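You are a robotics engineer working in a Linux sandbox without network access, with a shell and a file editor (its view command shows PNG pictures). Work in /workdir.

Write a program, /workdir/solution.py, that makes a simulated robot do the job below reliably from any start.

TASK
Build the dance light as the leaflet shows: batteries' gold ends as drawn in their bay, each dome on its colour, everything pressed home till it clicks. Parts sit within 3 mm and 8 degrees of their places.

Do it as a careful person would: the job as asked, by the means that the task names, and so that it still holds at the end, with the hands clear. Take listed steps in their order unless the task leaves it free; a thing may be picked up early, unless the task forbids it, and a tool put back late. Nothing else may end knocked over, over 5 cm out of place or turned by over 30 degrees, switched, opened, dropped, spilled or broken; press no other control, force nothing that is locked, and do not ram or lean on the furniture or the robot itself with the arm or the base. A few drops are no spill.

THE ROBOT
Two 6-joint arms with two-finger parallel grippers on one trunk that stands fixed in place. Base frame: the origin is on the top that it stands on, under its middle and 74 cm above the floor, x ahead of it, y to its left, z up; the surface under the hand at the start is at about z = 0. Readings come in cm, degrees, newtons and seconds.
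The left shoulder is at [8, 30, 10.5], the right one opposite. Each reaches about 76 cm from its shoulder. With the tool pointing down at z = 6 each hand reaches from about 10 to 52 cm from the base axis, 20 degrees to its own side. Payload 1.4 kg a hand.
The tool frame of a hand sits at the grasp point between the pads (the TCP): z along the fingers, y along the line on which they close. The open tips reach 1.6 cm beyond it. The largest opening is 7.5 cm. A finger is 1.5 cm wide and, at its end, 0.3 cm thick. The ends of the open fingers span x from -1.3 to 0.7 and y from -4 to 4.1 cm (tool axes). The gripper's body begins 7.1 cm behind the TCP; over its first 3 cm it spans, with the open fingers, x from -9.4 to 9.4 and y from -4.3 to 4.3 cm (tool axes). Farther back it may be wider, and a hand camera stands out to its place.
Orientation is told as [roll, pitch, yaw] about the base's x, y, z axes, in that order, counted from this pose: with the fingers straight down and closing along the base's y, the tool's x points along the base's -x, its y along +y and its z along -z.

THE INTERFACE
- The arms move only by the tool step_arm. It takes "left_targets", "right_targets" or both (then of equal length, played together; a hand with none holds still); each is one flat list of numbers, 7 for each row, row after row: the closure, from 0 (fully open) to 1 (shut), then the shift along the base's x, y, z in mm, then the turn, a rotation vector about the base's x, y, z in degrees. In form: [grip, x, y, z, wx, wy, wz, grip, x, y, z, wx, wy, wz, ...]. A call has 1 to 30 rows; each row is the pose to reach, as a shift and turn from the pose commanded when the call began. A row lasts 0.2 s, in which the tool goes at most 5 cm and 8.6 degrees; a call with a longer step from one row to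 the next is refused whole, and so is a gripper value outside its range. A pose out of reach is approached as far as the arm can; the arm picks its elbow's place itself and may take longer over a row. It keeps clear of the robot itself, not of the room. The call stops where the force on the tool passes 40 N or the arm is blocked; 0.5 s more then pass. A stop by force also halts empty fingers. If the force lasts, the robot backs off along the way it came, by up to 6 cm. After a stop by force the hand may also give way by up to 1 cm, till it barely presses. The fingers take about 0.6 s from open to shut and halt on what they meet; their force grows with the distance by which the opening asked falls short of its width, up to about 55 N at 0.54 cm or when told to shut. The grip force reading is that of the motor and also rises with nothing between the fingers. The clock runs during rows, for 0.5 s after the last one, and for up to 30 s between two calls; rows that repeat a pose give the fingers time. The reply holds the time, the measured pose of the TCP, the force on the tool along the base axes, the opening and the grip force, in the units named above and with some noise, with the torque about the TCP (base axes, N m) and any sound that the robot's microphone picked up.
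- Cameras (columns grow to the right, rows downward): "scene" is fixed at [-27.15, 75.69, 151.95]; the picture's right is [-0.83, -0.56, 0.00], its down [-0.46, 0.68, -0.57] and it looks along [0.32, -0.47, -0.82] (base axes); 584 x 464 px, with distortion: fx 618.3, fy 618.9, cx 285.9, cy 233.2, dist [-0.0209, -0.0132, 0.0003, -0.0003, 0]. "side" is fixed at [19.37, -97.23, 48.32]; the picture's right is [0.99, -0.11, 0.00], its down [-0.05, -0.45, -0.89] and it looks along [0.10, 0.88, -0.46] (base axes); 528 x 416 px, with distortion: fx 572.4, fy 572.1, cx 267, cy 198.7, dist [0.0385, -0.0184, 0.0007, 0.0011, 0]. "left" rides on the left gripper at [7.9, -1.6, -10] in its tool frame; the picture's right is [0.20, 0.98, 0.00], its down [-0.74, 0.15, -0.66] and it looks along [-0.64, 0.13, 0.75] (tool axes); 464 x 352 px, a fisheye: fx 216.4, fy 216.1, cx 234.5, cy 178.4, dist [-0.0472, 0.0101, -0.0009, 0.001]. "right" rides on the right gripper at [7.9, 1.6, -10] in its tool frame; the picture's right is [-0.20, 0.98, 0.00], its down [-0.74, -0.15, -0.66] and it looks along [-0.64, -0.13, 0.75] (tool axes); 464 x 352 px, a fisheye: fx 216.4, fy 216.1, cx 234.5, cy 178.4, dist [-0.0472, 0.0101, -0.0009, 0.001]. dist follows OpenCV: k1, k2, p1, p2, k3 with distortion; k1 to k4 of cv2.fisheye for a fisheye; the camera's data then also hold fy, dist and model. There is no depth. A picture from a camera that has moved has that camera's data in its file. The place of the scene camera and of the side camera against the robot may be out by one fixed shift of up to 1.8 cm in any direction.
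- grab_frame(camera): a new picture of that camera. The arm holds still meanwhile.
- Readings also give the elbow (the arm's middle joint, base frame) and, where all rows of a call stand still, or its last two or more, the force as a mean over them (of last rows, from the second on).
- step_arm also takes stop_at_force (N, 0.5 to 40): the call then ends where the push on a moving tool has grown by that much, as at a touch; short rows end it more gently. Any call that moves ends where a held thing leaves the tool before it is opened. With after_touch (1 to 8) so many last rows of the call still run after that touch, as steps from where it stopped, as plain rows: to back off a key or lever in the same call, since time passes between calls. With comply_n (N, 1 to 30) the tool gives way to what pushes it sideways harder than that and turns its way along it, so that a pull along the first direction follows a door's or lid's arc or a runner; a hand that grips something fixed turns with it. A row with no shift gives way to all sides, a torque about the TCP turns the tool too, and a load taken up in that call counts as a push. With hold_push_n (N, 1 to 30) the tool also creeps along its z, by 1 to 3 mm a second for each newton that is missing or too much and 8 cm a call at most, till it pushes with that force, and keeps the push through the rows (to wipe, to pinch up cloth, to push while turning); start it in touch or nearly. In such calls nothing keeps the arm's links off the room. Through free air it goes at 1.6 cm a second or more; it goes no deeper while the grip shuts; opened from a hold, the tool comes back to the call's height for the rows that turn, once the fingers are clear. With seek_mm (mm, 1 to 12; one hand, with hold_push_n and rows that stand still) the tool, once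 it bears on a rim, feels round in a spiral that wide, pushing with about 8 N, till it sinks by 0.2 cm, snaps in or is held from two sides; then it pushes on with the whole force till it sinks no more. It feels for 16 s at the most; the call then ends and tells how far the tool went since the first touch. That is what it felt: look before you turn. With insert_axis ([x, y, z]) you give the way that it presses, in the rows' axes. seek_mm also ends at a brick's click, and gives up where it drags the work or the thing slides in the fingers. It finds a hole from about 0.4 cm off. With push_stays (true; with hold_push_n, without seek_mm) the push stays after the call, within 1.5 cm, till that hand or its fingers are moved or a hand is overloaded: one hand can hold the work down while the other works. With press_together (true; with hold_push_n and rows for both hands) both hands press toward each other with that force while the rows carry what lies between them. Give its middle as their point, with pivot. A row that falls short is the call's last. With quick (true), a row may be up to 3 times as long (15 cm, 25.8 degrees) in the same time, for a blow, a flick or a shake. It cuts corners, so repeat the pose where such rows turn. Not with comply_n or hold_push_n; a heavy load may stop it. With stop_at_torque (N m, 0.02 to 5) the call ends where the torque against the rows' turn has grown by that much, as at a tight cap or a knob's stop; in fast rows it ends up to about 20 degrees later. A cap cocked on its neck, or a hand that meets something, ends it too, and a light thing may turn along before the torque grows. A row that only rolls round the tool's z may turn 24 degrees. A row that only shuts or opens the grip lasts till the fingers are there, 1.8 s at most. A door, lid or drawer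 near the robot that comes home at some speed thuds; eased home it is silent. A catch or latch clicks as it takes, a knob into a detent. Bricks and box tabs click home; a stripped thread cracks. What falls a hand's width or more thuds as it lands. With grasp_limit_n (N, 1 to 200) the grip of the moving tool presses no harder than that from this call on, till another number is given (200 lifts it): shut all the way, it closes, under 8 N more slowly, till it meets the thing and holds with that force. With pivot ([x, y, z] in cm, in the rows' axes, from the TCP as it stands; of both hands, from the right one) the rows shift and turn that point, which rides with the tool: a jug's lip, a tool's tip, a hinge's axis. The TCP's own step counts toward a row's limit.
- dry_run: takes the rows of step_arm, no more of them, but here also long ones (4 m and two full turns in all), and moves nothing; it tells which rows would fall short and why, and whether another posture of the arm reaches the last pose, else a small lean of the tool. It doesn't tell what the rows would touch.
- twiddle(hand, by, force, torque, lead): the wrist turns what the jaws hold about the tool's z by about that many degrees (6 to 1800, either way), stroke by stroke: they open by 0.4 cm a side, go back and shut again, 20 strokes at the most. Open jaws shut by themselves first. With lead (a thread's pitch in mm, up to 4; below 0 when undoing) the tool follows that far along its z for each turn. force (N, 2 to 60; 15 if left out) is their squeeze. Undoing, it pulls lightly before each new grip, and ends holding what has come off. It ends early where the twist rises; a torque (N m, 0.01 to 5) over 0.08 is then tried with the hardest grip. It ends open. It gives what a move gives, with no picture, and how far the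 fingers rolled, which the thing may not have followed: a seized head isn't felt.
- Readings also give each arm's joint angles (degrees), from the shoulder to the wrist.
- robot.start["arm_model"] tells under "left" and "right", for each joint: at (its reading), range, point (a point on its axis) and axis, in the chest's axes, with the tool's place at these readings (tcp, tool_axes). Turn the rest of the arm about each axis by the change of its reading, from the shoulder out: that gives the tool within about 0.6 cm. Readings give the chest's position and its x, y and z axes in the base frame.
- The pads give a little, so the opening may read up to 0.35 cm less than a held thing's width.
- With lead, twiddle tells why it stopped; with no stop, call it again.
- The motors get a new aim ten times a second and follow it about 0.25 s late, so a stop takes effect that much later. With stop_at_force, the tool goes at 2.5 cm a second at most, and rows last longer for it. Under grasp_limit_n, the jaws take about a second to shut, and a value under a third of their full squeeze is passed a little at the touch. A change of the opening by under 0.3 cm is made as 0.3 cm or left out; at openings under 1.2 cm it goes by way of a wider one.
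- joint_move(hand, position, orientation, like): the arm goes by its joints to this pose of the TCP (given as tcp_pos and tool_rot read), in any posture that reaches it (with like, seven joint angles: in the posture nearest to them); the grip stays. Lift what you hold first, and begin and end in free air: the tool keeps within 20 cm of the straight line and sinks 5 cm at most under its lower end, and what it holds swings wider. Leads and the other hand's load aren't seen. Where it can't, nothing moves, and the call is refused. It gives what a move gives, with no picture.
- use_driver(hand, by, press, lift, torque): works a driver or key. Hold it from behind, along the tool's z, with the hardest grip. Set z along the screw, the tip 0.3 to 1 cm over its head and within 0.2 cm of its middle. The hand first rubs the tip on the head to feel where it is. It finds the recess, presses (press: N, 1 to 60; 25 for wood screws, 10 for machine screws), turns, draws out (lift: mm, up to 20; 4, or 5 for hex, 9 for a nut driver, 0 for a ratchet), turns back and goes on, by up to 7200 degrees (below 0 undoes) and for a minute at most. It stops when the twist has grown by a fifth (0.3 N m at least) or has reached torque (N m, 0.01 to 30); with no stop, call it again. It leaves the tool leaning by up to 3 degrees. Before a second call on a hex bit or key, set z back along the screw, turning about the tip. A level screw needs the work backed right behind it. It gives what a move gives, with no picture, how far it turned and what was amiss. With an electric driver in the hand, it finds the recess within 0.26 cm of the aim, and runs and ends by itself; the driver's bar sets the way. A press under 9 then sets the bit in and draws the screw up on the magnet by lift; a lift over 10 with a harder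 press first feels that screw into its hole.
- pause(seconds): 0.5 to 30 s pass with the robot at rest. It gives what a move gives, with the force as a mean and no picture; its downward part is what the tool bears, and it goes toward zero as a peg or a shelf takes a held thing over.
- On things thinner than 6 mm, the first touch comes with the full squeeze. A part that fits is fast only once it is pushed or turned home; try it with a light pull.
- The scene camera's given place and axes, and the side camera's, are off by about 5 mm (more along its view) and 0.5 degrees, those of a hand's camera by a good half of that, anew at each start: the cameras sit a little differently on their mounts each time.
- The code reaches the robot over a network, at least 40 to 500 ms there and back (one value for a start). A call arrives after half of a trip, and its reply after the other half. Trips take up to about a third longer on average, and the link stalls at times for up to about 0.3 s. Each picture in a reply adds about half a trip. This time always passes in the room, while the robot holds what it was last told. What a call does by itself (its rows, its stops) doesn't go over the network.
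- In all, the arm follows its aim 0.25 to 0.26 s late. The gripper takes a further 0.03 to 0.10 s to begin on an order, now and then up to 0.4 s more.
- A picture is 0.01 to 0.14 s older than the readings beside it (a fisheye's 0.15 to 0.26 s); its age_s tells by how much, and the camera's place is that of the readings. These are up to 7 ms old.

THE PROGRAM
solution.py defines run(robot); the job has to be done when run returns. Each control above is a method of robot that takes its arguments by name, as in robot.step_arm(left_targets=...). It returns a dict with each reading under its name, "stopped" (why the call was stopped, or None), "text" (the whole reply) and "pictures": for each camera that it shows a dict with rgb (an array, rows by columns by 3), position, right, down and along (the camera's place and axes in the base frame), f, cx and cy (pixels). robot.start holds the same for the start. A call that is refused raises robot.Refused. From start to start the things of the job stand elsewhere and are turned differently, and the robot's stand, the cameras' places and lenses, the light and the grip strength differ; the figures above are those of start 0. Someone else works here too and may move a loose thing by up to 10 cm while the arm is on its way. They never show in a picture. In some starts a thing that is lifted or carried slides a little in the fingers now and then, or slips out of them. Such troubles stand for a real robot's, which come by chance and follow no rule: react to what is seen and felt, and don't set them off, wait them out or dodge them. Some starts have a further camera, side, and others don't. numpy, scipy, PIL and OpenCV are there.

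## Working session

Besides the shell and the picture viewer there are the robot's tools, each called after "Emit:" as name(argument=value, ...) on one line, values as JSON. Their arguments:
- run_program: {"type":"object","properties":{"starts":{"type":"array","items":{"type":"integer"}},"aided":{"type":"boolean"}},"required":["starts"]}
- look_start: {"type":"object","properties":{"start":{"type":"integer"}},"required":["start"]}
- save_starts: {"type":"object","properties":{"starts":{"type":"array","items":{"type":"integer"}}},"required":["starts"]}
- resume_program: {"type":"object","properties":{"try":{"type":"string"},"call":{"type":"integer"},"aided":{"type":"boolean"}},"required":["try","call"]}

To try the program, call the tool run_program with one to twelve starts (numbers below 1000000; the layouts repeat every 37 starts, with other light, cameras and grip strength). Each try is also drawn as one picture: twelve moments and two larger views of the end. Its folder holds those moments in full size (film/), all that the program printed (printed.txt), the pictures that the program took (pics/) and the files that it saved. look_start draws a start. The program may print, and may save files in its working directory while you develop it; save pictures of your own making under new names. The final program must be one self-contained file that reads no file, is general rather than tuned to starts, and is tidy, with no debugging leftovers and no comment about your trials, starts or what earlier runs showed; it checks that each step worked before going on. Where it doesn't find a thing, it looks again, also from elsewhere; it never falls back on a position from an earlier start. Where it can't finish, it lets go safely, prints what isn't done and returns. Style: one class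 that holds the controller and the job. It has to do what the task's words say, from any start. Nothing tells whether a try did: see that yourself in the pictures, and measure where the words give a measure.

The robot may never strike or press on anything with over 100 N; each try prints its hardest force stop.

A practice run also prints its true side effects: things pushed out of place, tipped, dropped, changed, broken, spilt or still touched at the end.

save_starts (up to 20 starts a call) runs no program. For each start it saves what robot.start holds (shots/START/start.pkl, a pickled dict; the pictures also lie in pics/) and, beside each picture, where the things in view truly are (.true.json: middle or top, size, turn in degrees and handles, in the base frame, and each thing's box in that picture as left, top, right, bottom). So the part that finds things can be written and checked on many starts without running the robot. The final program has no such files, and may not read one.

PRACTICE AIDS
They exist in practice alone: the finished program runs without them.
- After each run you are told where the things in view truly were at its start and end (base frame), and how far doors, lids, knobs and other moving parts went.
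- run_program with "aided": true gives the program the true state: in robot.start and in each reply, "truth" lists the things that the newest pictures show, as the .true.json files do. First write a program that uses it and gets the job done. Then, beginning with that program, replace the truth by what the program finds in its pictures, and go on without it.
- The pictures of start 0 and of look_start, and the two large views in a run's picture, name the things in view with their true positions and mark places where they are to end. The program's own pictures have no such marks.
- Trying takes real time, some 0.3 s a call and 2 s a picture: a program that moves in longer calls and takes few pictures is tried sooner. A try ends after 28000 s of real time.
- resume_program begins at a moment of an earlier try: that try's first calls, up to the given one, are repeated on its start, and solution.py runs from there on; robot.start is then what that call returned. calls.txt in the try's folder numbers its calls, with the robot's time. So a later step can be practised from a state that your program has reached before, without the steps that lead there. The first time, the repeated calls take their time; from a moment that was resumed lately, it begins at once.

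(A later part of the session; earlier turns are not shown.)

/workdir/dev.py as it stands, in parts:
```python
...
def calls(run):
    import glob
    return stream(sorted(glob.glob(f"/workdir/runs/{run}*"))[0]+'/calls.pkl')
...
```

Emit:
run_program(starts=[0])

```text
start 0: the program ran to its end; ended at 3426 s after 1532 calls; force stops 0; side effects: none; picture: runs/021_start0/film.png
truly, at the start (base frame, cm): dance light base middle [34.9, -7.5, 2.6], turned -81.0 degrees; battery middle [25.5, 18.2, 2.1], turned -90.0 degrees; battery middle [25.5, 12.6, 2.1], turned -90.0 degrees; battery cover middle [28.0, 26.0, 1.7], turned -90.0 degrees; led bulb middle [43.5, 31.8, 0.7], turned 43.0 degrees; led bulb middle [33.0, 6.8, 0.7], turned 37.0 degrees; led bulb middle [43.1, 24.3, 1.5], turned -114.0 degrees; led bulb middle [46.8, 12.7, 1.5], turned 122.0 degrees; led bulb middle [51.3, 30.4, 0.7], turned 56.0 degrees; led bulb middle [32.0, 14.0, 1.5], turned 119.0 degrees; red dome middle [45.2, -50.8, 1.4], turned -161.0 degrees; orange dome middle [15.4, -27.4, 1.4], turned -179.0 degrees; yellow dome middle [29.5, -41.7, 2.2], turned 66.0 degrees; green dome middle [17.0, -32.8, 1.4], turned 65.0 degrees; blue dome middle [30.5, -27.8, 2.5], turned -90.0 degrees; purple dome middle [24.0, -24.6, 2.2], turned -129.0 degrees
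truly, at the end (base frame, cm): dance light base middle [30.6, -9.0, 2.6], turned -83.0 degrees; battery middle [32.1, -0.6, 2.1], turned -83.0 degrees; battery middle [27.0, -1.3, 2.1], turned -83.0 degrees; battery cover middle [29.5, -1.0, 4.5], turned -83.0 degrees; led bulb middle [31.6, -17.0, 5.3], turned -78.0 degrees; led bulb middle [26.1, -9.8, 5.3], turned 156.0 degrees; led bulb middle [30.3, -6.7, 5.5], turned -179.0 degrees; led bulb middle [35.1, -8.6, 5.3], turned -24.0 degrees; led bulb middle [26.8, -14.9, 5.3], turned 143.0 degrees; red dome middle [31.6, -17.0, 5.8], turned 109.0 degrees; orange dome middle [35.7, -13.8, 5.8], turned 56.0 degrees; yellow dome middle [35.1, -8.6, 5.8], turned 72.0 degrees; green dome middle [30.3, -6.6, 5.8], turned 17.0 degrees; blue dome middle [26.1, -9.8, 5.8], turned -30.0 degrees; purple dome middle [26.8, -14.9, 5.8], turned 122.0 degrees; speed wheel middle [26.3, -19.9, 4.9], turned -116.0 degrees
8.8 0.0
[1394 3125s] peck [-0.04  0.    0.16] [-0.12  0.02  1.34] 10.5 0.0
[1399 3136s] peck [ 0.   -0.04  0.18] [ 0.17 -0.1   1.35] 9.7 0.0
[1404 3146s] peck [-0.04 -0.04  0.19] [-0.18 -0.14  1.34] 11.0 0.0
[1409 3156s] peck [0.   0.   0.19] [0.14 0.07 1.32] 10.3 0.0
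[1414 3167s] peck [ 0.   -0.04  0.19] [-0.12  0.03  1.34] 11.3 0.0
[1419 3177s] peck [ 0.   -0.04  0.2 ] [ 0.14 -0.04  1.35] 10.2 0.0
[1424 3188s] peck [ 0.   -0.08  0.21] [-0.11 -0.08  1.32] 9.9 0.0
[1429 3198s] peck [0.   0.   0.21] [0.05 0.13 1.32] 8.9 0.0
[1434 3210s] peck [ 0.   -0.12  0.21] [-0.05 -0.02  1.31] 10.5 0.0
[1438 3218s] peck [ 0.   -0.2   0.21] [-0.26 -0.53  1.23] 5.4 0.0
[1443 3229s] peck [ 0.   -0.2   0.19] [ 0.12 -0.05  1.33] 11.9 0.0
[1448 3234s] kit right [-0.01  0.03 -0.11  1.88  0.41 -0.06] [-0.01  0.   -0.11  1.87  0.42 -0.08] [ 31.55 -11.55 -82.38] [0.01 0.01 0.08 1.45 1.09 0.13]
[1452 3239s] held [-0.06 -0.15  0.04] 0.74 0.36 1.87
[1455 3246s] peck [0. 0. 0.] [0.08 0.35 1.35] 11.2 0.0
[1459 3255s] peck [0.   0.   0.17] [0.02 0.08 1.37] 10.5 0.0
[1463 3264s] peck [ 0.   -0.04  0.22] [0.04 0.07 1.36] 10.5 0.0
[1467 3272s] peck [ 0.   -0.08  0.23] [-0.12 -0.1   1.39] 11.7 0.0
[1472 3282s] peck [ 0.04 -0.08  0.24] [-0.01 -0.43  1.37] 10.4 0.0
[1476 3292s] peck [ 0.04 -0.08  0.24] [0.14 0.16 1.38] 10.6 0.0
[1481 3304s] peck [ 0.04 -0.08  0.24] [-0.04 -0.33  1.33] 11.2 0.0
[1486 3314s] peck [ 0.04 -0.08  0.24] [-0.1  -0.14  1.36] 11.5 0.0
[1491 3325s] peck [ 0.08 -0.08  0.24] [ 0.13 -0.24  0.96] 10.2 0.02
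[1496 3336s] peck [ 0.08 -0.08  0.24] [-0.07 -0.1   1.39] 9.7 0.0
[1501 3347s] peck [ 0.08 -0.04  0.24] [0.27 0.16 1.4 ] 8.7 0.0
[1504 3354s] peck [ 0.08 -0.04  0.24] [ 0.01 -0.02  1.41] 12.0 0.0
[1509 3365s] peck [ 0.12 -0.08  0.24] [ 0.07 -0.25  0.94] 11.9 0.01
[1514 3374s] peck [ 0.12 -0.04  0.24] [ 0.06 -0.09  0.95] 10.7 0.05
Setback: the ball did not click home
Setback: there is no place for the ball
Setback: there is no place for the ball
Setback: there is no place for the ball
Setback: there is no place for the ball
Setback: there is no place for the ball
Setback: there is no place for the ball
Setback: there is no place for the ball
Setback: there is no place for the ball
Setback: there is no place for the ball
Setback: there is no place for the ball
Setback: there is no place for the ball
Setback: there is no place for the ball
Setback: there is no place for the ball
Setback: there is no place for the ball
Setback: there is no place for the ball
Not done: ball
```

```bash
cd /workdir && grep -v " kit " runs/021_start0/printed.txt | cut -c1-190 | awk '!/peck/ || c++<200' | head -230
```

```text
[81 142s] stock [('knob', None, np.float64(1.03), array([ 36.64, -43.7 ,   1.7 ])), ('dome', 'red', np.float64(0.91), array([ 46.26, -50.47,   1.42])), ('dome', 'yellow', np.float64(0.87), a
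[83 172s] gold [0.58 0.57]
[83 172s] ===== battery None [-8.15 -2.53  2.1 ] [26.   12.92  2.15]
[88 178s] inspect 2 [ 0.02 -0.12 -0.  ] [ 1.    0.02 -0.01] 0.53 0.27
[90 182s] inspect 3 [ 0.01 -0.05  0.02] [ 1.    0.01 -0.01] 0.54 0.33
[92 187s] inspect 4 [ 0.02 -0.03  0.01] [ 1.    0.01 -0.01] 0.56 0.37
[92 187s] plan left True 10.8 2.6 [-0.01 -0.   -1.  ] [-0. -0. -1.] [44.83 33.39 81.85 63.86 90.09 53.88]
[96 197s] hover [-0.01 -0.02  0.06] 0.64 -0.15
[100 203s] shut 2.47 [0.13 0.1  0.81]
[107 211s] held [-0.05  0.    0.01] 1.7 0.57 2.47
[110 219s] peck [0. 0. 0.] [0.05 0.06 0.19] 4.4 0.99
[111 221s] press 18 [ 0.05  0.12 -0.04] [ 1.2 -2.3 20.4] snap None
[115 232s] ===== battery None [-8.15  2.53  2.1 ] [25.98 18.5   2.12]
[120 238s] inspect 2 [-0.12  0.01  0.06] [ 1.  0. -0.] 0.6 0.38
[120 238s] plan left True 10.8 2.6 [-0. -0. -1.] [-0. -0. -1.] [45.07 37.01 76.01 66.05 90.03 52.31]
[123 242s] hover [ 0.   -0.05  0.11] 0.69 -0.15
[126 247s] shut 2.47 [-0.04 -0.02  0.79]
[131 253s] held [0.08 0.02 0.02] 3.53 0.56 2.47
[136 266s] peck [0. 0. 0.] [-0.07  0.06  0.2 ] 5.3 0.99
[137 268s] press 18 [-0.09  0.11 -0.09] [ 1.3 -1.3 20.2] snap None
[141 279s] ===== cover None [-8.15  0.    3.6 ] [28.2  26.26  0.87]
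[148 295s] inspect 2 [ 0.01 -0.14  0.02] [-0. -0.  1.] 0.96 0.96
[148 295s] plan left True 12.03 1.2 [ 0.  0. -1.] [ 0.  0. -1.] [47.76 32.38 77.47 69.2  90.03 55.  ]
[153 313s] hover [0.11 0.21 0.03] 0.83 -0.0
[158 322s] shut 1.1 [-0.03  0.    1.  ]
[163 328s] held [-0.02  0.05  0.03] 0.51 0.79 1.1
[167 336s] peck [0. 0. 0.] [-0.04  0.1  -0.05] 3.6 0.76
[168 338s] press 18 [-0.03  0.1  -0.33] [ 0.1 -0.5 19.6] snap None
[211 417s] stock [('knob', None, np.float64(0.96), array([ 36.72, -43.68,   1.7 ])), ('dome', 'red', np.float64(0.9), array([ 46.19, -50.47,   1.49])), ('dome', 'yellow', np.float64(0.89), a
[211 417s] ===== bulb None [ 5.4 -4.5  4.6] [32.98 14.62  1.57]
[216 452s] inspect 2 [ 0.2   0.03 -0.05] [-0.88 -0.48  0.  ] 0.94 0.64
[216 452s] plan right True 6.0 1.4 [ 0.67  0.37 -0.64] [ 0.43 -0.48 -0.77] [ 63.76  15.94 116.75  68.88 124.91 -64.82]
[220 463s] hover [ 0.03 -0.03 -0.04] 0.65 -0.03
[223 468s] shut 1.26 [-0.05  0.03  1.25]
[229 478s] held [ 0.03  0.02 -0.03] 1.33 0.72 1.26
[232 484s] peck [0. 0. 0.] [ 0.01 -0.2   0.4 ] 5.9 0.07
[237 494s] peck [ 0.    0.   -0.06] [-0.04  0.06 -0.06] 5.1 0.96
[238 496s] press 18 [-0.3  -0.03 -0.39] [-1.9  1.  19.5]  None
[239 497s] press 25 [-0.41 -0.07 -0.47] [-0.1  1.7 27. ]  None
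[244 512s] peck [ 0.    0.04 -0.13] [ 0.02 -0.03 -0.09] 3.8 0.94
[245 514s] press 18 [-0.23 -0.08 -0.39] [-1.7  2.6 20.5]  None
[246 515s] press 25 [-0.4  -0.14 -0.48] [-0.6  2.1 27.1]  None
[251 530s] ===== bulb None [5.4 4.5 4.6] [33.8   6.65  0.73]
[257 546s] inspect 2 [ 0.09  0.03 -0.  ] [-0.6  0.8 -0. ] 0.9 0.6
[257 546s] plan left True 5.56 1.4 [ 0.38 -0.52 -0.77] [-0.38 -0.66 -0.64] [ 38.39  50.55  66.7   52.32  40.57 103.05]
[261 556s] hover [ 0.09 -0.07  0.06] 0.64 -0.04
[264 560s] shut 1.26 [-0.18  0.07  1.14]
[270 570s] held [-0.07 -0.05  0.  ] 0.46 0.6 1.26
[273 578s] peck [0. 0. 0.] [-0.09  0.05 -0.14] 3.8 0.83
[274 581s] press 18 [-0.23  0.3  -0.82] [ 2.1 -1.9 18.6]  None
[275 582s] press 25 [-0.17  0.42 -1.12] [ 3.2 -3.2 23.7] snap None
[281 604s] ===== bulb None [8.  0.  4.6] [44.18 31.6   1.3 ]
/workdir/core.py:1521: RuntimeWarning: invalid value encountered in scalar subtract
  plan.rest, plan.score = pose, min(plan.score + 1 - min(plan.taking, 0), worth) - RELAY_COST
[286 617s] inspect 2 [ 0.1  -0.03 -0.57] [-0.69  0.72  0.  ] 0.92 0.92
[286 617s] plan left [34.45 22.78  1.5 ] 2.65 1.4 [-0.12  0.13 -0.98] [-0.09 -0.15 -0.98] [  3.36  15.3  112.65  56.58  81.51  63.22]
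[290 628s] hover [ 0.02 -0.02 -0.  ] 0.85 0.14
[295 634s] shut 1.22 [-0.26  0.42  1.53]
[311 664s] inspect 2 [ 0.01 -0.14 -0.06] [-0.47 -0.88 -0.  ] 1.0 0.68
[311 664s] plan right True 5.16 1.4 [ 0.34  0.62 -0.71] [ 0.65 -0.29 -0.71] [  56.08   -0.82  139.37   36.53  132.71 -105.49]
[315 674s] hover [-0.09  0.07 -0.03] 0.73 0.02
[318 679s] shut 1.26 [-0.12 -0.1   1.18]
[324 688s] held [-0.02  0.01 -0.02] 1.31 0.73 1.26
[327 696s] peck [ 0.  0. -0.] [-0.   -0.12 -0.01] 2.2 0.74
[328 698s] press 18 [-0.28 -0.46 -0.38] [ 1.5  0.1 20.4] snap None
[333 712s] ===== bulb None [0.2 4.5 4.6] [51.09 31.21  0.7 ]
[340 731s] inspect 2 [-0.06 -0.04  0.  ] [ 0.82 -0.57  0.  ] 0.94 0.41
[340 731s] plan left [32.  22.9  1.5] 2.62 1.4 [ 0.14 -0.1  -0.98] [-0.   -0.17 -0.98] [ 20.29   3.06 122.81  50.38  80.75 -69.2 ]
[344 741s] hover [ 0.03 -0.06  0.08] 0.52 0.14
[347 746s] shut 1.24 [-0.01  0.21  1.51]
[362 775s] inspect 2 [ 0.26 -0.02 -0.03] [-0.   -1.    0.01] 0.97 0.64
[362 775s] plan right True 5.5 1.4 [ 0.    0.76 -0.65] [ 0.52 -0.38 -0.77] [ 57.65  24.54 103.5   59.45 128.25 -87.21]
[366 786s] hover [-0.13  0.02 -0.05] 0.7 0.11
[369 790s] shut 1.26 [-0.04  0.01  1.27]
[375 801s] held [-0.    0.01 -0.01] 1.51 0.59 1.26
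[378 808s] peck [0. 0. 0.] [ 0.01 -0.06  0.31] 6.1 0.47
[379 810s] press 18 [-0.38 -0.02 -0.22] [-0.8  0.6 22.7]  None
[385 826s] peck [ 0.    0.04 -0.14] [-0.    0.07  0.28] 6.1 0.15
[386 828s] press 18 [-0.4   0.06 -0.18] [ 0.2 -0.8 22.7]  None
[393 847s] peck [ 0.04  0.   -0.2 ] [ 0.03 -0.01  0.27] 7.7 0.03
[396 854s] peck [ 0.08  0.04 -0.22] [0.11 0.03 0.33] 8.5 0.01
[400 862s] peck [-0.12  0.   -0.21] [0.03 0.05 0.53] 6.3 0.01
[405 872s] peck [-0.12 -0.04 -0.19] [-0.03 -0.03  0.38] 6.5 0.01
[410 882s] peck [-0.16  0.   -0.18] [-0.08  0.07  0.4 ] 7.1 0.0
[415 891s] peck [ 0.04 -0.16 -0.17] [ 0.02 -0.2   0.52] 8.5 0.0
[420 901s] peck [ 0.2   0.04 -0.15] [ 0.02 -0.02  0.31] 6.1 0.0
[423 908s] peck [ 0.12  0.16 -0.16] [0.3  0.03 0.5 ] 6.1 0.0
[428 918s] peck [-0.2  -0.04 -0.15] [-0.13  0.09  0.42] 4.8 0.0
[431 925s] peck [ 0.08  0.2  -0.14] [-0.    0.11  0.37] 8.4 0.0
[436 935s] peck [-0.16 -0.12 -0.15] [-0.11  0.03  0.42] 5.8 0.0
[441 943s] peck [-0.16 -0.16 -0.14] [-0.15 -0.18  0.52] 5.6 0.0
[446 950s] held [-0.    0.   -0.01] 0.81 0.65 1.26
[449 956s] peck [0. 0. 0.] [-0.01  0.01  0.24] 6.8 0.64
[450 958s] press 18 [-0.34  0.01 -0.2 ] [-0.3 -0.1 22. ]  None
[451 960s] press 25 [-0.59 -0.12 -0.5 ] [ 0.8 -1.2 28.1] snap None
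[456 976s] ===== bulb None [-2.4  0.   4.6] [42.81 24.92  1.53]
[462 994s] inspect 2 [-0.04 -0.03 -0.01] [ 0.91 -0.42  0.  ] 0.84 0.39
[462 994s] plan left [34.  22.9  1.5] 3.26 1.4 [ 0.16 -0.07 -0.98] [-0.   -0.17 -0.98] [ 18.95   7.05 118.41  50.98  80.69 -70.48]
[465 1001s] hover [ 0.02 -0.01  0.05] 0.5 0.14
[469 1009s] shut 1.26 [-0.05 -0.03  1.29]
[484 1038s] inspect 2 [ 0.28  0.17 -0.07] [-0.02 -1.    0.  ] 0.91 0.62
[484 1038s] plan right True 5.3 1.4 [ 0.02  0.76 -0.64] [ 0.52 -0.38 -0.77] [ 65.99  25.37 102.16  66.5  127.15 -76.78]
[488 1049s] hover [-0.24  0.05 -0.04] 0.68 0.11
[491 1054s] shut 1.26 [-0.02  0.05  1.17]
[497 1064s] held [ 0.1  -0.08 -0.03] 1.14 0.78 1.26
[501 1073s] peck [ 0.  0. -0.] [-0.   -0.02 -0.09] 3.4 0.87
[502 1075s] press 18 [-0.22 -0.14 -0.35] [-0.9  2.  19.7]  None
[503 1076s] press 25 [-0.32 -0.22 -0.44] [-1.9 -1.2 27. ]  None
[510 1096s] peck [ 0.04  0.   -0.32] [ 0.05 -0.1  -0.15] 3.2 0.39
[511 1098s] press 18 [-0.12 -0.25 -0.36] [-0.8  2.3 20.7]  None
[517 1113s] peck [ 0.12  0.08 -0.57] [ 0.06 -0.02 -0.16] 5.0 0.07
[522 1122s] peck [ 0.12  0.12 -0.61] [ 0.18 -0.07 -0.19] 6.4 0.03
[527 1130s] peck [ 0.08  0.16 -0.64] [0.23 0.27 0.31] 6.2 0.0
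[530 1136s] peck [ 0.08 -0.04 -0.44] [ 0.1  -0.08 -0.17] 5.7 0.43
[531 1139s] press 18 [-0.13 -0.24 -0.38] [-1.4  2.3 21.9]  None
[538 1153s] held [-0.01  0.04 -0.02] 0.97 0.76 1.26
[542 1162s] peck [0. 0. 0.] [ 0.02 -0.08 -0.13] 4.1 0.84
[543 1164s] press 18 [-0.21 -0.18 -0.39] [-3.   3.9 21.5]  None
[544 1166s] press 25 [-0.3  -0.25 -0.48] [-2.5 -1.  27.4]  None
[549 1182s] peck [ 0.04  0.   -0.35] [ 0.01 -0.02 -0.18] 5.4 0.46
[550 1184s] press 18 [-0.18 -0.12 -0.42] [-1.3  2.4 22.3]  None
[555 1198s] peck [ 0.12  0.08 -0.6 ] [ 0.08  0.04 -0.16] 8.1 0.07
[560 1207s] peck [ 0.16  0.04 -0.63] [ 0.14  0.04 -0.2 ] 8.3 0.04
[565 1216s] peck [ 0.    0.16 -0.66] [-0.    0.07 -0.13] 7.4 0.02
[570 1224s] peck [ 0.24 -0.08 -0.66] [ 0.13  0.   -0.18] 7.9 0.02
[575 1233s] peck [ 0.24 -0.12 -0.67] [ 0.13 -0.07 -0.21] 6.7 0.01
[580 1242s] peck [ 0.16  0.2  -0.68] [ 0.47 -0.01  0.25] 6.1 0.0
[583 1249s] peck [ 0.08  0.   -0.57] [ 0.02  0.08 -0.15] 8.3 0.19
[584 1251s] press 18 [-0.22 -0.08 -0.41] [-1.1 -0.2 22.9]  None
Setback: the bulb did not click home
[600 1289s] ===== bulb None [ 0.2 -4.5  4.6] [ 32.22 -33.18   1.5 ]
[604 1299s] inspect 2 [-0.1  -0.12  0.02] [-0.5  -0.86  0.  ] 1.0 0.57
[604 1299s] plan right True 5.97 1.4 [ 0.39  0.66 -0.64] [ 0.52 -0.38 -0.77] [ 70.81  17.67 113.45  66.58 126.13 -70.9 ]
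[608 1309s] hover [ 0.03  0.   -0.  ] 0.71 -0.02
[611 1314s] shut 1.26 [-0.03  0.08  1.25]
[617 1324s] held [-0.05  0.08 -0.07] 0.76 0.74 1.26
[620 1331s] peck [ 0.  0. -0.] [ 0.   -0.05 -0.11] 4.1 0.86
[621 1333s] press 18 [-0.2  -0.13 -0.45] [-1.4  0.1 20.3] snap None
[626 1345s] ===== bulb None [-2.4  0.   4.6] [46.77 12.69  1.52]
[632 1362s] inspect 2 [-0.06 -0.07 -0.08] [0.81 0.59 0.  ] 0.79 0.44
[632 1362s] plan left [34.9 16.   1.5] 3.16 1.4 [ 0.  0. -1.] [ 0. -0. -1.] [ 24.23  20.43 102.83  56.27  90.21  24.51]
[636 1372s] hover [-0.02 -0.04  0.03] 0.73 0.14
[641 1379s] shut 1.22 [0.02 0.12 1.47]
Setback: the left arm was stopped on its way
[686 1462s] stock [('bulb', None, np.float64(0.91), array([33.91, 14.92,  1.52])), ('dome', 'red', np.float64(0.89), array([ 46.29, -50.44,   1.42])), ('dome', 'orange', np.float64(0.89), ar
[686 1462s] ===== bulb None [-2.4  0.   4.6] [34.81 14.89  1.52]
[691 1486s] inspect 2 [ 0.18  0.05 -0.11] [-1.   -0.02  0.  ] 1.01 0.65
[691 1486s] plan right True 5.15 1.4 [ 0.76  0.01 -0.65] [ 0.52 -0.38 -0.77] [ 65.81  25.17 102.43  66.27 127.17 -77.08]
[695 1495s] hover [ 0.06  0.02 -0.05] 0.75 0.09
[698 1500s] shut 1.26 [-0.13 -0.07  1.22]
[704 1511s] held [ 0.04  0.   -0.02] 1.6 0.7 1.26
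[707 1518s] peck [0. 0. 0.] [ 0.02 -0.06 -0.2 ] 3.9 0.87
[708 1520s] press 18 [-0.17 -0.16 -0.46] [-1.8  3.7 20. ]  None
[709 1522s] press 25 [-0.33 -0.36 -0.65] [-1.8  0.7 27.2]  None
[714 1538s] peck [ 0.04  0.   -0.36] [ 0.09 -0.08 -0.27] 4.8 0.45
[715 1541s] press 18 [-0.08 -0.18 -0.5 ] [-3.3  4.  21. ]  None
[722 1558s] peck [ 0.08  0.08 -0.64] [ 0.09 -0.01 -0.28] 4.5 0.1
[726 1566s] peck [ 0.04  0.12 -0.67] [ 0.1  -0.01 -0.29] 7.5 0.09
[731 1574s] peck [ 0.04  0.12 -0.68] [0.06 0.19 0.19] 5.6 0.0
[734 1580s] peck [ 0.08 -0.04 -0.44] [ 0.06 -0.03 -0.26] 4.6 0.73
[735 1583s] press 18 [-0.13 -0.22 -0.55] [-0.3  0.1 19.9]  None
[736 1584s] press 25 [-0.29 -0.36 -0.67] [-1.7  0.9 26.1]  None
[743 1601s] held [ 0.07  0.03 -0.03] 2.77 0.76 1.26
[748 1611s] peck [ 0.  0. -0.] [ 0.01 -0.02  0.2 ] 5.9 0.69
[749 1613s] press 18 [-0.2  -0.1  -0.03] [-0.5  2.7 20.5]  None
[750 1614s] press 25 [-0.37 -0.23 -0.18] [-1.5  2.3 27.4]  None
[755 1631s] peck [ 0.    0.   -0.18] [ 0.03 -0.08  0.18] 5.3 0.22
[756 1633s] press 18 [-0.19 -0.13 -0.05] [-1.5  1.7 21.5]  None
[761 1647s] peck [ 0.04  0.08 -0.29] [0.07 0.03 0.2 ] 5.3 0.03
[765 1655s] peck [-0.04  0.08 -0.3 ] [-0.04  0.11  0.2 ] 5.7 0.02
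[770 1665s] peck [-0.08 -0.08 -0.31] [-0.07 -0.18  0.16] 5.6 0.01
[774 1672s] peck [ 0.2   0.   -0.32] [ 0.13  0.02 -0.27] 4.2 0.9
[775 1674s] press 18 [-0.04 -0.09 -0.53] [-0.8  1.8 20.5]  None
[776 1676s] press 25 [-0.14 -0.14 -0.6 ] [-3.   0.6 25.7]  None
Setback: the bulb did not click home
[792 1718s] ===== bulb None [-2.4  0.   4.6] [32.7  15.78  1.5 ]
[797 1729s] inspect 2 [-0.11  0.13 -0.09] [-1.   -0.03  0.  ] 0.91 0.55
[797 1729s] plan right True 5.16 1.4 [ 0.76  0.03 -0.64] [ 0.52 -0.38 -0.77] [ 65.89  25.26 102.28  66.39 127.15 -76.98]
[801 1738s] hover [ 0.06  0.   -0.03] 0.71 -0.09
[804 1743s] shut 1.28 [ 0.   -0.04  1.21]
[810 1753s] held [ 0.08 -0.01 -0.01] 1.37 0.74 1.26
[814 1762s] peck [0. 0. 0.] [ 0.01  0.03 -0.18] 3.5 0.88
[815 1764s] press 18 [-0.18 -0.09 -0.39] [-0.6  1.2 20.6]  None
[816 1765s] press 25 [-0.28 -0.2  -0.5 ] [-0.5 -1.  25.3]  None
[821 1782s] peck [ 0.04  0.   -0.35] [ 0.08 -0.02 -0.14] 3.4 0.45
[822 1784s] press 18 [-0.14 -0.13 -0.42] [-1.4  0.9 21.2]  None
[827 1798s] peck [ 0.08  0.04 -0.6 ] [ 0.13 -0.01 -0.23] 5.4 0.07
[831 1805s] peck [ 0.12  0.12 -0.65] [ 0.1  -0.02 -0.22] 8.0 0.05
[835 1813s] peck [ 0.12  0.16 -0.67] [ 0.02 -0.01 -0.22] 6.2 0.04
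[840 1822s] peck [ 0.16  0.16 -0.69] [ 0.13  0.03 -0.22] 7.3 0.02
[845 1832s] peck [ 0.08  0.2  -0.7 ] [0.34 0.31 0.19] 6.6 0.0
[849 1840s] peck [ 0.08  0.   -0.55] [ 0.03  0.05 -0.21] 5.2 0.29
[850 1842s] press 18 [-0.18 -0.09 -0.43] [-1.7  1.5 20.7]  None
[857 1857s] held [-0.   -0.02 -0.02] 0.86 0.78 1.26
[860 1863s] peck [0. 0. 0.] [-0.03 -0.2   0.24] 5.4 0.2
[861 1866s] press 18 [-0.26 -0.29  0.05] [-1.   2.  19.9]  None
[867 1881s] peck [ 0.04  0.   -0.2 ] [ 0.02  0.05 -0.16] 6.7 0.95
[868 1883s] press 18 [-0.22 -0.1  -0.41] [-2.4  1.6 21.1]  None
[869 1884s] press 25 [-0.37 -0.35 -0.63] [-1.6  0.5 28.5]  None
[874 1901s] peck [ 0.04  0.04 -0.27] [ 0.03  0.04 -0.14] 7.4 0.9
[875 1904s] press 18 [-0.23 -0.06 -0.41] [-0.4  2.1 21.7]  None
[876 1905s] press 25 [-0.38 -0.31 -0.62] [-1.2  0.7 26.8]  None
Setback: the bulb did not click home
[893 1947s] ===== bulb None [-2.4  0.   4.6] [ 40.28 -37.18   1.5 ]
[898 1957s] inspect 2 [-0.19 -0.17 -0.01] [-0.52 -0.85  0.  ] 0.52 0.25
[901 1964s] inspect 3 [-0.19 -0.15  0.02] [-0.5  -0.87 -0.  ] 0.67 0.46
[901 1964s] plan right True 5.9 1.4 [ 0.38  0.66 -0.64] [ 0.52 -0.38 -0.77] [ 65.82  25.26 102.28  66.35 127.17 -77.07]
[905 1978s] hover [0.05 0.05 0.07] 0.72 -0.25
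[910 1987s] shut 1.26 [-0.11 -0.37  1.22]
[916 2000s] held [-0.03  0.05 -0.05] 0.6 0.71 1.26
[919 2006s] peck [0. 0. 0.] [-0.05  0.02 -0.17] 3.8 0.86
[920 2008s] press 18 [-0.23 -0.03 -0.5 ] [ 0.   1.6 19.1]  None
[921 2010s] press 25 [-0.4  -0.25 -0.68] [-0.5  0.4 25.4]  None
[927 2028s] peck [ 0.04  0.   -0.36] [ 0.07 -0.06 -0.23] 3.8 0.43
[928 2031s] press 18 [-0.13 -0.15 -0.53] [-0.8  2.  20.4]  None
[934 2046s] peck [ 0.12  0.08 -0.63] [ 0.38 -0.06  0.22] 5.4 0.0
[937 2052s] peck [ 0.04  0.   -0.42] [ 0.08 -0.08 -0.24] 4.4 0.57
[938 2055s] press 18 [-0.13 -0.15 -0.51] [-1.8  1.6 19.5]  None
[945 2069s] held [ 0.02  0.01 -0.04] 0.35 0.71 1.26
[950 2079s] peck [0. 0. 0.] [ 0.04 -0.03 -0.15] 3.7 0.88
[951 2081s] press 18 [-0.17 -0.1  -0.49] [-1.   0.  19.8]  None
[952 2083s] press 25 [-0.29 -0.23 -0.6 ] [-1.1  0.5 27. ]  None
[959 2102s] peck [ 0.04  0.   -0.34] [ 0.   -0.03 -0.21] 4.0 0.48
[963 2108s] ===== dome blue [ 0.2 -4.5  4. ] [ 31.28 -27.41   0.83]
[969 2121s] inspect 2 [-0.03 -0.03  0.02] [-0.  0.  1.] 0.88 0.3
[969 2121s] plan right True 12.57 2.8 [ 0. -0. -1.] [ 0.  0. -1.] [ 50.36   6.09 111.25  66.83  88.16 -95.9 ]
[973 2128s] hover [ 0.11 -0.06  0.06] 0.78 -0.0
[978 2136s] shut 2.64 [ 0.16 -0.06  0.98]
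[984 2144s] held [-0.09  0.07  0.03] 2.39 0.75 2.64
[989 2155s] peck [0. 0. 0.] [-0.04 -0.02  0.17] 7.7 0.72
```

View /workdir/runs/021_start0/film.png

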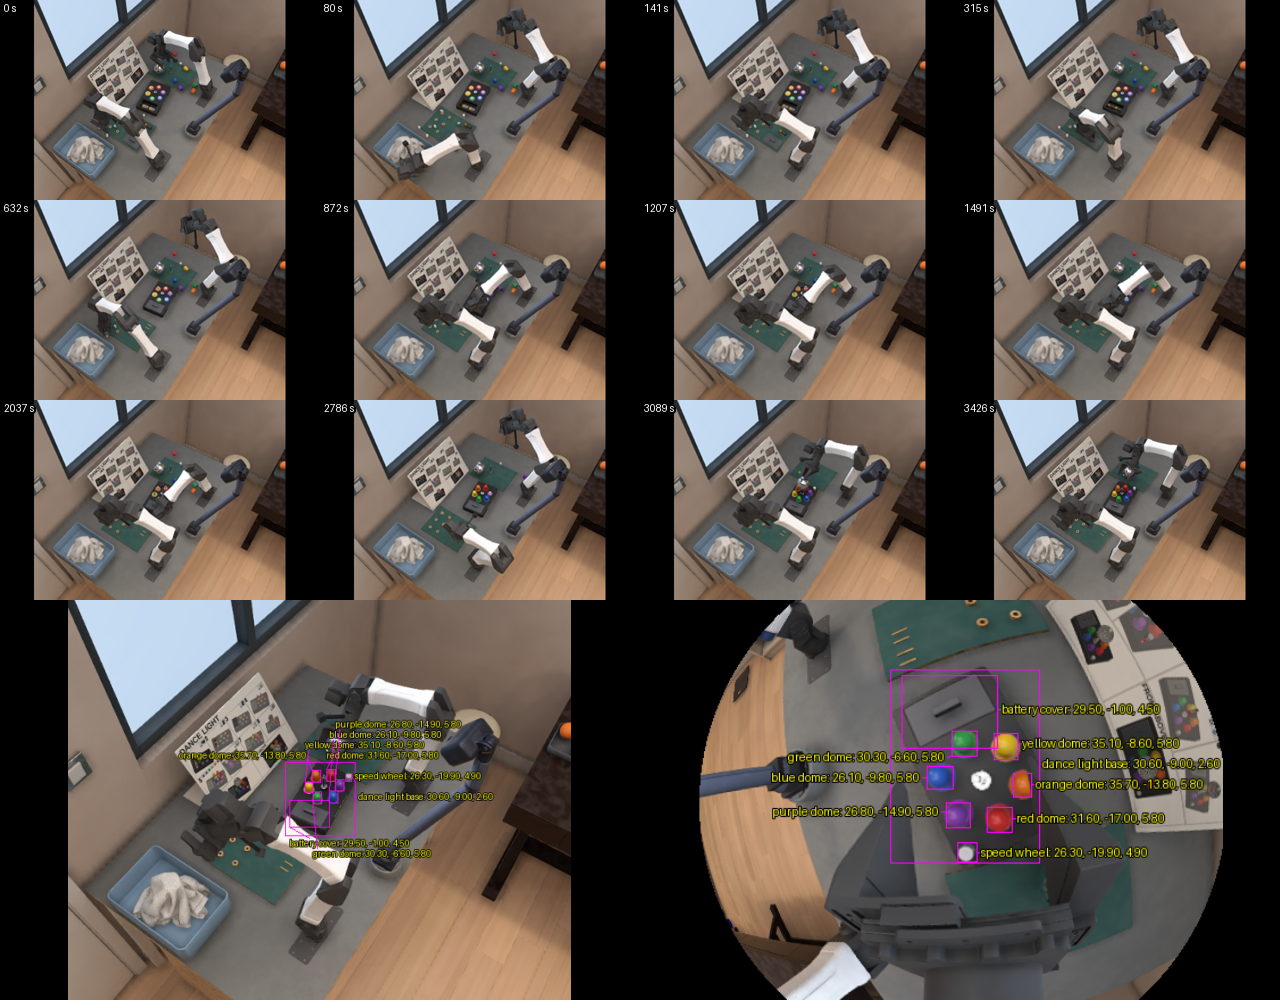

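```bash
cd /workdir && grep -v " kit " runs/021_start0/printed.txt | cut -c1-170 | tail -n +231 | head -120; grep " kit " runs/021_start0/printed.txt | sed -E 's/\] kit (\w+) (\[[^]]*\]) (\[[^]]*\]) (\[[^]]*\]).*/ \1 \4/' | awk 'NR%4==0' | tr '\n' ';'
```

```text
[990 2157s] press 18 [-0.08 -0.15 -0.01] [-0.9  3.2 21.6] snap None
[994 2166s] ===== dome red [8. 0. 4.] [ 46.85 -51.93   1.42]
[1000 2180s] inspect 2 [-0.1   0.01  0.02] [-0.35  0.94  0.01] 0.88 0.24
[1000 2180s] plan right True 10.97 2.8 [ 0.24 -0.66 -0.71] [-0.07  0.7  -0.71] [ -5.07  16.17 121.04  58.12  44.78  72.43]
[1004 2188s] hover [ 0.03 -0.11  0.  ] 0.76 -0.0
[1007 2193s] shut 2.64 [-0.14  0.09  0.81]
[1013 2207s] held [ 0.03 -0.08 -0.03] 2.61 0.77 2.64
[1017 2216s] peck [0. 0. 0.] [ 0.07 -0.01 -0.  ] 5.9 0.85
[1018 2218s] press 18 [-0.01 -0.15 -0.28] [-0.7 -1.5 21.6] snap None
[1023 2232s] ===== dome yellow [0.2 4.5 4. ] [ 31.92 -42.03   2.24]
[1028 2268s] inspect 2 [ 0.15 -0.01  0.12] [-0.92  0.4   0.01] 0.93 0.21
[1028 2268s] plan right [33.39 18.8   2.2 ] 8.45 2.8 [ 0.58 -0.26 -0.77] [ 0.56  0.32 -0.77] [ 64.43  41.29  73.66  34.05 110.27  26.19]
[1032 2294s] hover [-0.01 -0.08  0.02] 0.84 -0.0
[1036 2301s] shut 2.64 [-0.08  0.07  0.85]
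[1052 2334s] inspect 2 [-0.14 -0.03  0.14] [-0.87 -0.48  0.01] 0.92 0.23
[1052 2334s] plan left True 11.19 2.8 [ 0.66  0.37 -0.65] [-0.32 -0.56 -0.77] [35.94 41.92 76.02 56.55 50.15 97.95]
[1056 2343s] hover [ 0.04  0.03 -0.  ] 0.72 -0.06
[1059 2347s] shut 2.62 [-0.16 -0.09  0.78]
[1065 2357s] held [-0.08 -0.07  0.  ] 1.94 0.81 2.62
[1070 2369s] peck [ 0.  0. -0.] [-0.02  0.1   0.05] 3.7 0.79
[1071 2372s] press 18 [-0.1   0.35 -0.53] [ 0.3 -2.4 18.4] snap None
[1076 2389s] ===== dome orange [5.4 4.5 4. ] [ 16.22 -28.93   1.46]
[1083 2430s] inspect 2 [ 0.02 -0.01  0.04] [-0.03  1.    0.01] 0.88 0.27
[1083 2430s] plan right [ 44.  -36.    0.8] 5.1 2.8 [-0.14 -0.64 -0.75] [ 0.24  0.73 -0.64] [ -25.26   33.22   89.76   69.57   39.71 -102.96]
[1087 2458s] hover [0.05 0.07 0.04] 0.88 -0.16
[1090 2463s] shut 2.67 [-0.2  -0.11  1.09]
[1104 2488s] inspect 2 [0.12 0.22 0.11] [0.01 0.   1.  ] 0.89 0.28
[1104 2488s] plan right True 12.49 2.8 [-0.01 -0.   -1.  ] [ 0.  0. -1.] [ 33.69  19.33  95.27  69.79  88.3  -88.51]
[1108 2496s] hover [0.03 0.01 0.02] 0.78 -0.04
[1112 2503s] shut 2.69 [-0.09 -0.04  0.82]
[1118 2515s] held [-0.02  0.02  0.01] 1.79 0.66 2.69
[1123 2526s] peck [0. 0. 0.] [-0.03 -0.11  0.18] 4.5 0.62
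[1124 2528s] press 18 [-0.14 -0.14 -0.04] [ 1.1  1.2 22.1] snap None
[1128 2538s] ===== dome green [-2.4  0.   4. ] [ 16.33 -31.79   1.42]
[1134 2568s] inspect 2 [-0.06 -0.02  0.07] [ 0.91 -0.42  0.01] 0.74 0.3
[1134 2568s] plan right [ 42.  -38.    0.8] 9.75 2.8 [-0.57  0.26 -0.78] [ 0.38  0.66 -0.64] [-29.16  24.39 103.56  55.03  39.43 -90.44]
[1138 2584s] hover [ 0.09 -0.09 -0.02] 0.71 -0.07
[1143 2591s] shut 2.65 [-0.38 -0.04  1.15]
[1158 2618s] inspect 2 [-0.06  0.04  0.09] [0. 0. 1.] 0.76 0.26
[1158 2618s] plan right True 12.52 2.8 [-0. -0. -1.] [ 0.  0. -1.] [ 48.3   16.84  98.19  69.07  88.18 -97.89]
[1162 2624s] hover [ 0.03 -0.01  0.06] 0.73 -0.07
[1167 2633s] shut 2.65 [-0.13  0.03  0.85]
[1173 2643s] held [-0.01 -0.01 -0.07] 1.18 0.68 2.65
[1176 2651s] peck [0. 0. 0.] [ 0.   -0.09  0.21] 6.8 0.59
[1177 2653s] press 18 [-0.14 -0.3  -0.06] [ 0.3  1.5 21.2] snap None
[1181 2663s] ===== dome purple [ 5.4 -4.5  4. ] [ 23.43 -23.29   2.19]
[1187 2698s] inspect 2 [ 0.01 -0.02 -0.  ] [ 0.78 -0.62 -0.  ] 0.81 0.24
[1187 2698s] plan right [ 13.6 -44.    1.4] 8.43 2.8 [-0.27  0.21 -0.94] [ 0.34  0.   -0.94] [-103.06  -21.72  151.58   58.95   71.06   74.1 ]
[1191 2732s] hover [ 0.05 -0.06  0.05] 0.79 -0.0
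[1194 2736s] shut 2.64 [0.02 0.09 0.86]
[1207 2761s] inspect 2 [ 1.22 -1.06  0.05] [-0.91 -0.42 -0.  ] -0.35 -0.35
Setback: the dome is not where it was seen
[1251 2839s] stock [('knob', None, np.float64(1.01), array([ 36.68, -43.69,   1.65])), ('dome', 'purple', np.float64(0.84), array([ 16.05, -43.67,   1.64])), ('spindle', 
[1251 2839s] ===== dome purple [ 5.4 -4.5  4. ] [ 16.07 -43.67   0.04]
[1255 2859s] inspect 2 [0.06 0.02 0.06] [-0.  0.  1.] 0.86 0.28
[1255 2859s] plan right True 12.66 2.8 [ 0. -0. -1.] [ 0.  0. -1.] [ 41.34   5.01 112.77  66.61  88.25 -68.78]
[1259 2866s] hover [ 0.11 -0.12  0.09] 0.79 -0.05
[1263 2872s] shut 2.64 [ 0.11 -0.    0.86]
[1269 2881s] held [-0.01 -0.01 -0.02] 1.86 0.69 2.62
[1274 2892s] peck [0. 0. 0.] [-0.03 -0.04  0.2 ] 8.0 0.67
[1275 2893s] press 18 [-0.1  -0.07  0.04] [-0.6  1.8 22.1] snap None
[1279 2902s] ===== knob None [10.3 -5.6  4. ] [ 36.68 -43.69   0.75]
[1286 2912s] inspect 3 [ 0.03  0.03 -0.02] [-0. -0.  1.] 1.0 0.26
[1286 2912s] plan right True 11.18 2.0 [ 0.  0. -1.] [ 0.  0. -1.] [ 32.94  -0.16 119.58  65.19  88.35 -65.2 ]
[1290 2919s] hover [ 0.03 -0.07 -0.02] 0.84 0.06
[1294 2926s] shut 1.94 [-0.06  0.08  0.82]
[1300 2936s] held [ 0.03  0.04 -0.04] 0.67 0.71 1.94
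[1304 2945s] peck [ 0.  0. -0.] [0.   0.09 0.87] 12.8 0.0
[1307 2951s] peck [ 0.   -0.04 -0.02] [-0.17 -0.14  0.87] 13.4 0.0
[1312 2960s] peck [ 0.   -0.04 -0.04] [-0.01 -0.08 -0.04] 7.2 0.99
[1313 2962s] press 18 [-0.04 -0.05 -0.15] [ 1.2  1.1 21.6] snap None
[1317 2970s] ===== spindle None [2.8 0.  5.2] [ 38.91 -33.48   1.98]
[1326 2983s] inspect 3 [0.01 0.04 0.03] [-0.01 -0.01  1.  ] 0.55 0.55
[1326 2983s] plan right True 13.53 1.2 [ 0.1   0.16 -0.98] [ 0.14 -0.1  -0.98] [ 46.48   8.17 105.39  69.47  98.26 -99.74]
[1330 3006s] hover [-0.   -0.15  0.  ] 0.54 -0.0
[1333 3011s] shut 1.12 [0.09 0.07 0.63]
[1340 3025s] held [-0.09  0.03  0.01] 1.17 0.54 1.1
[1345 3035s] peck [0. 0. 0.] [-0.08 -0.03 -0.06] 4.5 0.98
[1346 3037s] press 18 [-0.2  -0.17 -0.26] [ 0.1  0.8 19.9] snap None
[1350 3047s] ===== ball None [ 2.8  0.  14.3] [ 45.14 -28.65   5.38]
[1356 3055s] inspect 3 [ 0.25  0.28 -0.07] [ 0.01 -0.01  1.  ] 0.38 0.09
[1358 3058s] inspect 4 [ 0.16  0.24 -0.07] [ 0.01 -0.    1.  ] 0.4 0.12
[1358 3058s] plan right True 12.58 2.0 [ 0.31 -0.56 -0.77] [ 0.07  0.64 -0.77] [  7.61  -6.64 109.87  69.62  50.15 105.79]
[1361 3064s] hover [-0.19  0.24 -0.01] 0.46 -0.0
[1364 3068s] shut 1.87 [ 0.07 -0.01  0.9 ]
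[1374 3084s] held [0.29 0.39 0.05] 0.82 0.45 1.87
[1379 3094s] peck [0. 0. 0.] [-0.01  0.26  1.31] 9.4 0.0
[1384 3104s] peck [0.   0.   0.14] [0.1  0.11 1.3 ] 10.2 0.0
[1389 3114s] peck [ 0.   -0.04  0.16] [ 0.08 -0.07  1.28] 8.8 0.0
[1394 3125s] peck [-0.04  0.    0.16] [-0.12  0.02  1.34] 10.5 0.0
[1399 3136s] peck [ 0.   -0.04  0.18] [ 0.17 -0.1   1.35] 9.7 0.0
[1404 3146s] peck [-0.04 -0.04  0.19] [-0.18 -0.14  1.34] 11.0 0.0
[1409 3156s] peck [0.   0.   0.19] [0.14 0.07 1.32] 10.3 0.0
[1414 3167s] peck [ 0.   -0.04  0.19] [-0.12  0.03  1.34] 11.3 0.0
[1419 3177s] peck [ 0.   -0.04  0.2 ] [ 0.14 -0.04  1.35] 10.2 0.0
[1424 3188s] peck [ 0.   -0.08  0.21] [-0.11 -0.08  1.32] 9.9 0.0
[1429 3198s] peck [0.   0.   0.21] [0.05 0.13 1.32] 8.9 0.0
[1434 3210s] peck [ 0.   -0.12  0.21] [-0.05 -0.02  1.31] 10.5 0.0
[1438 3218s] peck [ 0.   -0.2   0.21] [-0.26 -0.53  1.23] 5.4 0.0
[1443 3229s] peck [ 0.   -0.2   0.19] [ 0.12 -0.05  1.33] 11.9 0.0
[1452 3239s] held [-0.06 -0.15  0.04] 0.74 0.36 1.87
[1455 3246s] peck [0. 0. 0.] [0.08 0.35 1.35] 11.2 0.0
[1459 3255s] peck [0.   0.   0.17] [0.02 0.08 1.37] 10.5 0.0
[1463 3264s] peck [ 0.   -0.04  0.22] [0.04 0.07 1.36] 10.5 0.0
[1467 3272s] peck [ 0.   -0.08  0.23] [-0.12 -0.1   1.39] 11.7 0.0
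[1472 3282s] peck [ 0.04 -0.08  0.24] [-0.01 -0.43  1.37] 10.4 0.0
[1476 3292s] peck [ 0.04 -0.08  0.24] [0.14 0.16 1.38] 10.6 0.0
[1481 3304s] peck [ 0.04 -0.08  0.24] [-0.04 -0.33  1.33] 11.2 0.0
[1486 3314s] peck [ 0.04 -0.08  0.24] [-0.1  -0.14  1.36] 11.5 0.0
[1491 3325s] peck [ 0.08 -0.08  0.24] [ 0.13 -0.24  0.96] 10.2 0.02
[1496 3336s] peck [ 0.08 -0.08  0.24] [-0.07 -0.1   1.39] 9.7 0.0
[1501 3347s] peck [ 0.08 -0.04  0.24] [0.27 0.16 1.4 ] 8.7 0.0
[1504 3354s] peck [ 0.08 -0.04  0.24] [ 0.01 -0.02  1.41] 12.0 0.0
[1509 3365s] peck [ 0.12 -0.08  0.24] [ 0.07 -0.25  0.94] 11.9 0.01
[1514 3374s] peck [ 0.12 -0.04  0.24] [ 0.06 -0.09  0.95] 10.7 0.05
Setback: the ball did not click home
Setback: there is no place for the ball
Setback: there is no place for the ball
Setback: there is no place for the ball
Setback: there is no place for the ball
[11 18s left [ 34.77 -10.42 -81.79];[19 31s left [ 34.74 -10.37 -81.85];[31 53s right [ 35.99  -9.8  -81.1 ];[39 68s right [ 35.96  -9.87 -81.14];[103 207s left [ 31.49 -11.64 -82.86];[131 253s left [ 31.54 -11.66 -82.84];[209 411s right [ 31.56 -11.68 -82.97];[270 570s left [ 31.57 -11.64 -82.98];[375 801s right [ 31.46 -11.64 -82.94];[497 1064s right [ 31.46 -11.68 -82.96];[617 1324s right [ 31.51 -11.71 -82.94];[704 1511s right [ 31.47 -11.66 -82.87];[810 1753s right [ 31.51 -11.68 -82.9 ];[916 2000s right [ 31.55 -11.7  -82.86];[984 2144s right [ 31.56 -11.63 -82.68];[1065 2357s left [ 31.5  -11.6  -82.46];[1173 2643s right [ 31.61 -11.62 -82.38];[1269 2881s right [ 31.62 -11.57 -82.37];[1340 3025s right [ 31.62 -11.57 -82.38];
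```

```bash
cd /workdir && cat > t28.py <<'EOF'
from dev import *
run,a,b=sys.argv[1],int(sys.argv[2]),int(sys.argv[3])
for n,name,k,o in calls(run):
    if a<=n<=b:
        h='left' if 'left_targets' in k or k.get('hand')=='left' or k.get('camera')=='left' else 'right'
        rows=len(k.get(h+'_targets',[]))//7
        print(n,name[:4],h[0],rows,'t',o['time'],np.array(o[h+'_tcp_pos']),np.array(o[h+'_tool_rot']),'F',np.array(o[h+'_ft_force']),'w',o[h+'_gripper_width'],o.get('heard') or '',o.get('stopped') or '')
EOF
python3 t28.py 021 500 504; python3 t28.py 021 950 963;  python3 t28.py 021 244 250; python3 t28.py 021 640 650
```

```text
500 step r 5 t 1070.2 [30.88 -7.1   7.83] [  9.4  39.7 151.4] F [ 1.3  1.6 -0.4] w 1.26  
501 step r 10 t 1073.0 [30.84 -7.08  6.75] [  9.5  39.3 151.7] F [0.5 0.4 3.4] w 1.26  
502 step r 7 t 1075.1 [30.6  -7.16  6.51] [ 10.   38.6 151.9] F [-0.9  2.  19.7] w 1.26  
503 step r 3 t 1076.5 [30.49 -7.22  6.43] [ 10.5  38.5 152.2] F [-1.9 -1.2 27. ] w 1.26  
504 step r 30 t 1083.2 [30.77 -7.14  6.58] [ 10.   39.3 152.4] F [-0.4  0.1  9.1] w 1.26  
950 step r 10 t 2079.2 [31.12 -7.3   6.79] [  8.2  39.3 150.9] F [1.1 0.7 3.7] w 1.26  
951 step r 7 t 2081.4 [30.87 -7.3   6.45] [  9.3  38.7 151.8] F [-1.   0.  19.8] w 1.26  
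952 step r 3 t 2082.7 [30.81 -7.47  6.35] [ 10.1  38.5 152.1] F [-1.1  0.5 27. ] w 1.26  
953 step r 30 t 2089.4 [31.07 -7.29  6.54] [  9.   39.6 151.9] F [0.1 0.5 8.1] w 1.26  
954 step r 18 t 2093.8 [31.17 -7.32  6.72] [  8.1  39.8 150.9] F [ 0.3 -0.4  0.1] w 1.26  
955 step r 4 t 2095.3 [31.2  -7.3   6.76] [  8.   39.1 150.5] F [ 2.4  0.2 -4.1] w 1.26 snap 
956 step r 2 t 2096.5 [31.07 -7.18  6.76] [  8.   38.6 150.4] F [ 2.2 -1.2 -6.9] w 1.26  
957 step r 1 t 2097.4 [31.04 -7.17  6.76] [  8.   38.4 150.4] F [ 2.  -2.2 -5.5] w 1.26  
958 step r 1 t 2098.4 [31.02 -7.18  7.05] [  8.3  39.1 150.8] F [ 0.1 -0.7 -1.8] w 1.26 pop 
959 step r 12 t 2101.5 [31.05 -7.25  6.78] [  8.   39.4 150.8] F [-0.2  0.1  4. ] w 1.26  
960 step r 8 t 2103.8 [31.13 -7.3   6.88] [  8.2  39.6 151. ] F [-0.1 -2.1 -0.7] w 1.26  
961 step r 2 t 2105.2 [31.11 -7.3   6.88] [  8.   39.6 150.8] F [-0.3 -0.5  1.1] w 2.06  
962 step r 4 t 2106.7 [31.13 -7.43  7.7 ] [  8.4  39.5 151.1] F [-1.2 -1.7 -1.3] w 2.06  
963 step r 3 t 2108.1 [31.15 -7.47 10.12] [  8.5  39.5 151.2] F [-0.4 -1.6 -1.3] w 2.06  
244 step r 10 t 512.2 [ 27.48 -15.33   6.92] [  8.8  40.8 139.1] F [-0.3 -0.9  3.8] w 1.26  
245 step r 6 t 514.2 [ 27.23 -15.37   6.62] [ 10.   39.9 139.7] F [-1.7  2.6 20.5] w 1.26  
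246 step r 2 t 515.3 [ 27.07 -15.42   6.54] [ 10.6  39.7 140.2] F [-0.6  2.1 27.1] w 1.26  
247 step r 30 t 522.0 [ 27.39 -15.39   6.74] [  9.5  40.5 140.2] F [-0.7  0.3  5.7] w 1.26  
248 step r 12 t 525.3 [ 27.57 -15.38   6.9 ] [  8.6  40.9 139.5] F [ 1.5  1.1 -1.6] w 1.26 snap 
249 step r 2 t 526.6 [ 27.58 -15.39   6.9 ] [  8.6  40.8 139.5] F [ 1.2 -0.2  0.1] w 2.06  
250 step r 4 t 528.2 [ 27.6  -15.45   7.85] [  8.6  40.6 139.6] F [-0.6  0.7 -0.7] w 2.06  
640 step l 1 t 1377.1 [46.85 12.75  3.3 ] [   0.6    0.6 -143.8] F [-0.8 -0.9  5.1] w 2.75  
641 step l 2 t 1378.7 [46.85 12.81  3.29] [   0.6    0.6 -144. ] F [-0.3  0.2  4.8] w 1.22  
642 step l 5 t 1380.4 [46.73 12.83  5.54] [   0.2    0.3 -143.8] F [-2.1  1.5 -1.9] w 1.22  
643 step l 2 t 1382.0 [46.52 12.93  9.31] [  -0.2    0.  -143.9] F [-0.3  0.3 -1.2] w 1.22  
644 step l 18 t 1386.3 [33.73 15.82  5.38] [ 0.1 -0.2  0.2] F [ 3.2 -1.7 -0.1] w 0.51  
645 step l 3 t 1387.0 [33.68 15.87  5.19] [ 0.1 -0.2  0.2] F [ 2.2 -1.3  0.3] w 0.0  stopped in row 1 (left hand): the held thing left the tool; the commanded pose is now the measured one
646 step l 2 t 1388.1 [33.63 15.84  5.18] [ 0.2 -0.1  0.1] F [0.2 0.2 0.1] w 0.0  
647 step l 2 t 1389.5 [33.64 15.86  5.18] [0.2 0.  0.1] F [-0.7 -0.2  0.5] w 2.11  
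648 step l 4 t 1391.0 [33.61 15.81  6.1 ] [0.4 0.4 0. ] F [ 0.7 -0.1 -0.4] w 2.11  
649 step l 3 t 1392.3 [33.55 15.84  8.68] [0.4 0.5 0. ] F [-0.4  0.2 -1.2] w 2.11  
650 step l 9 t 1394.9 [33.99 37.46 37.98] [  0.4 -56.   14.7] F [ 0.7 -1.1  0.7] w 2.11  
```

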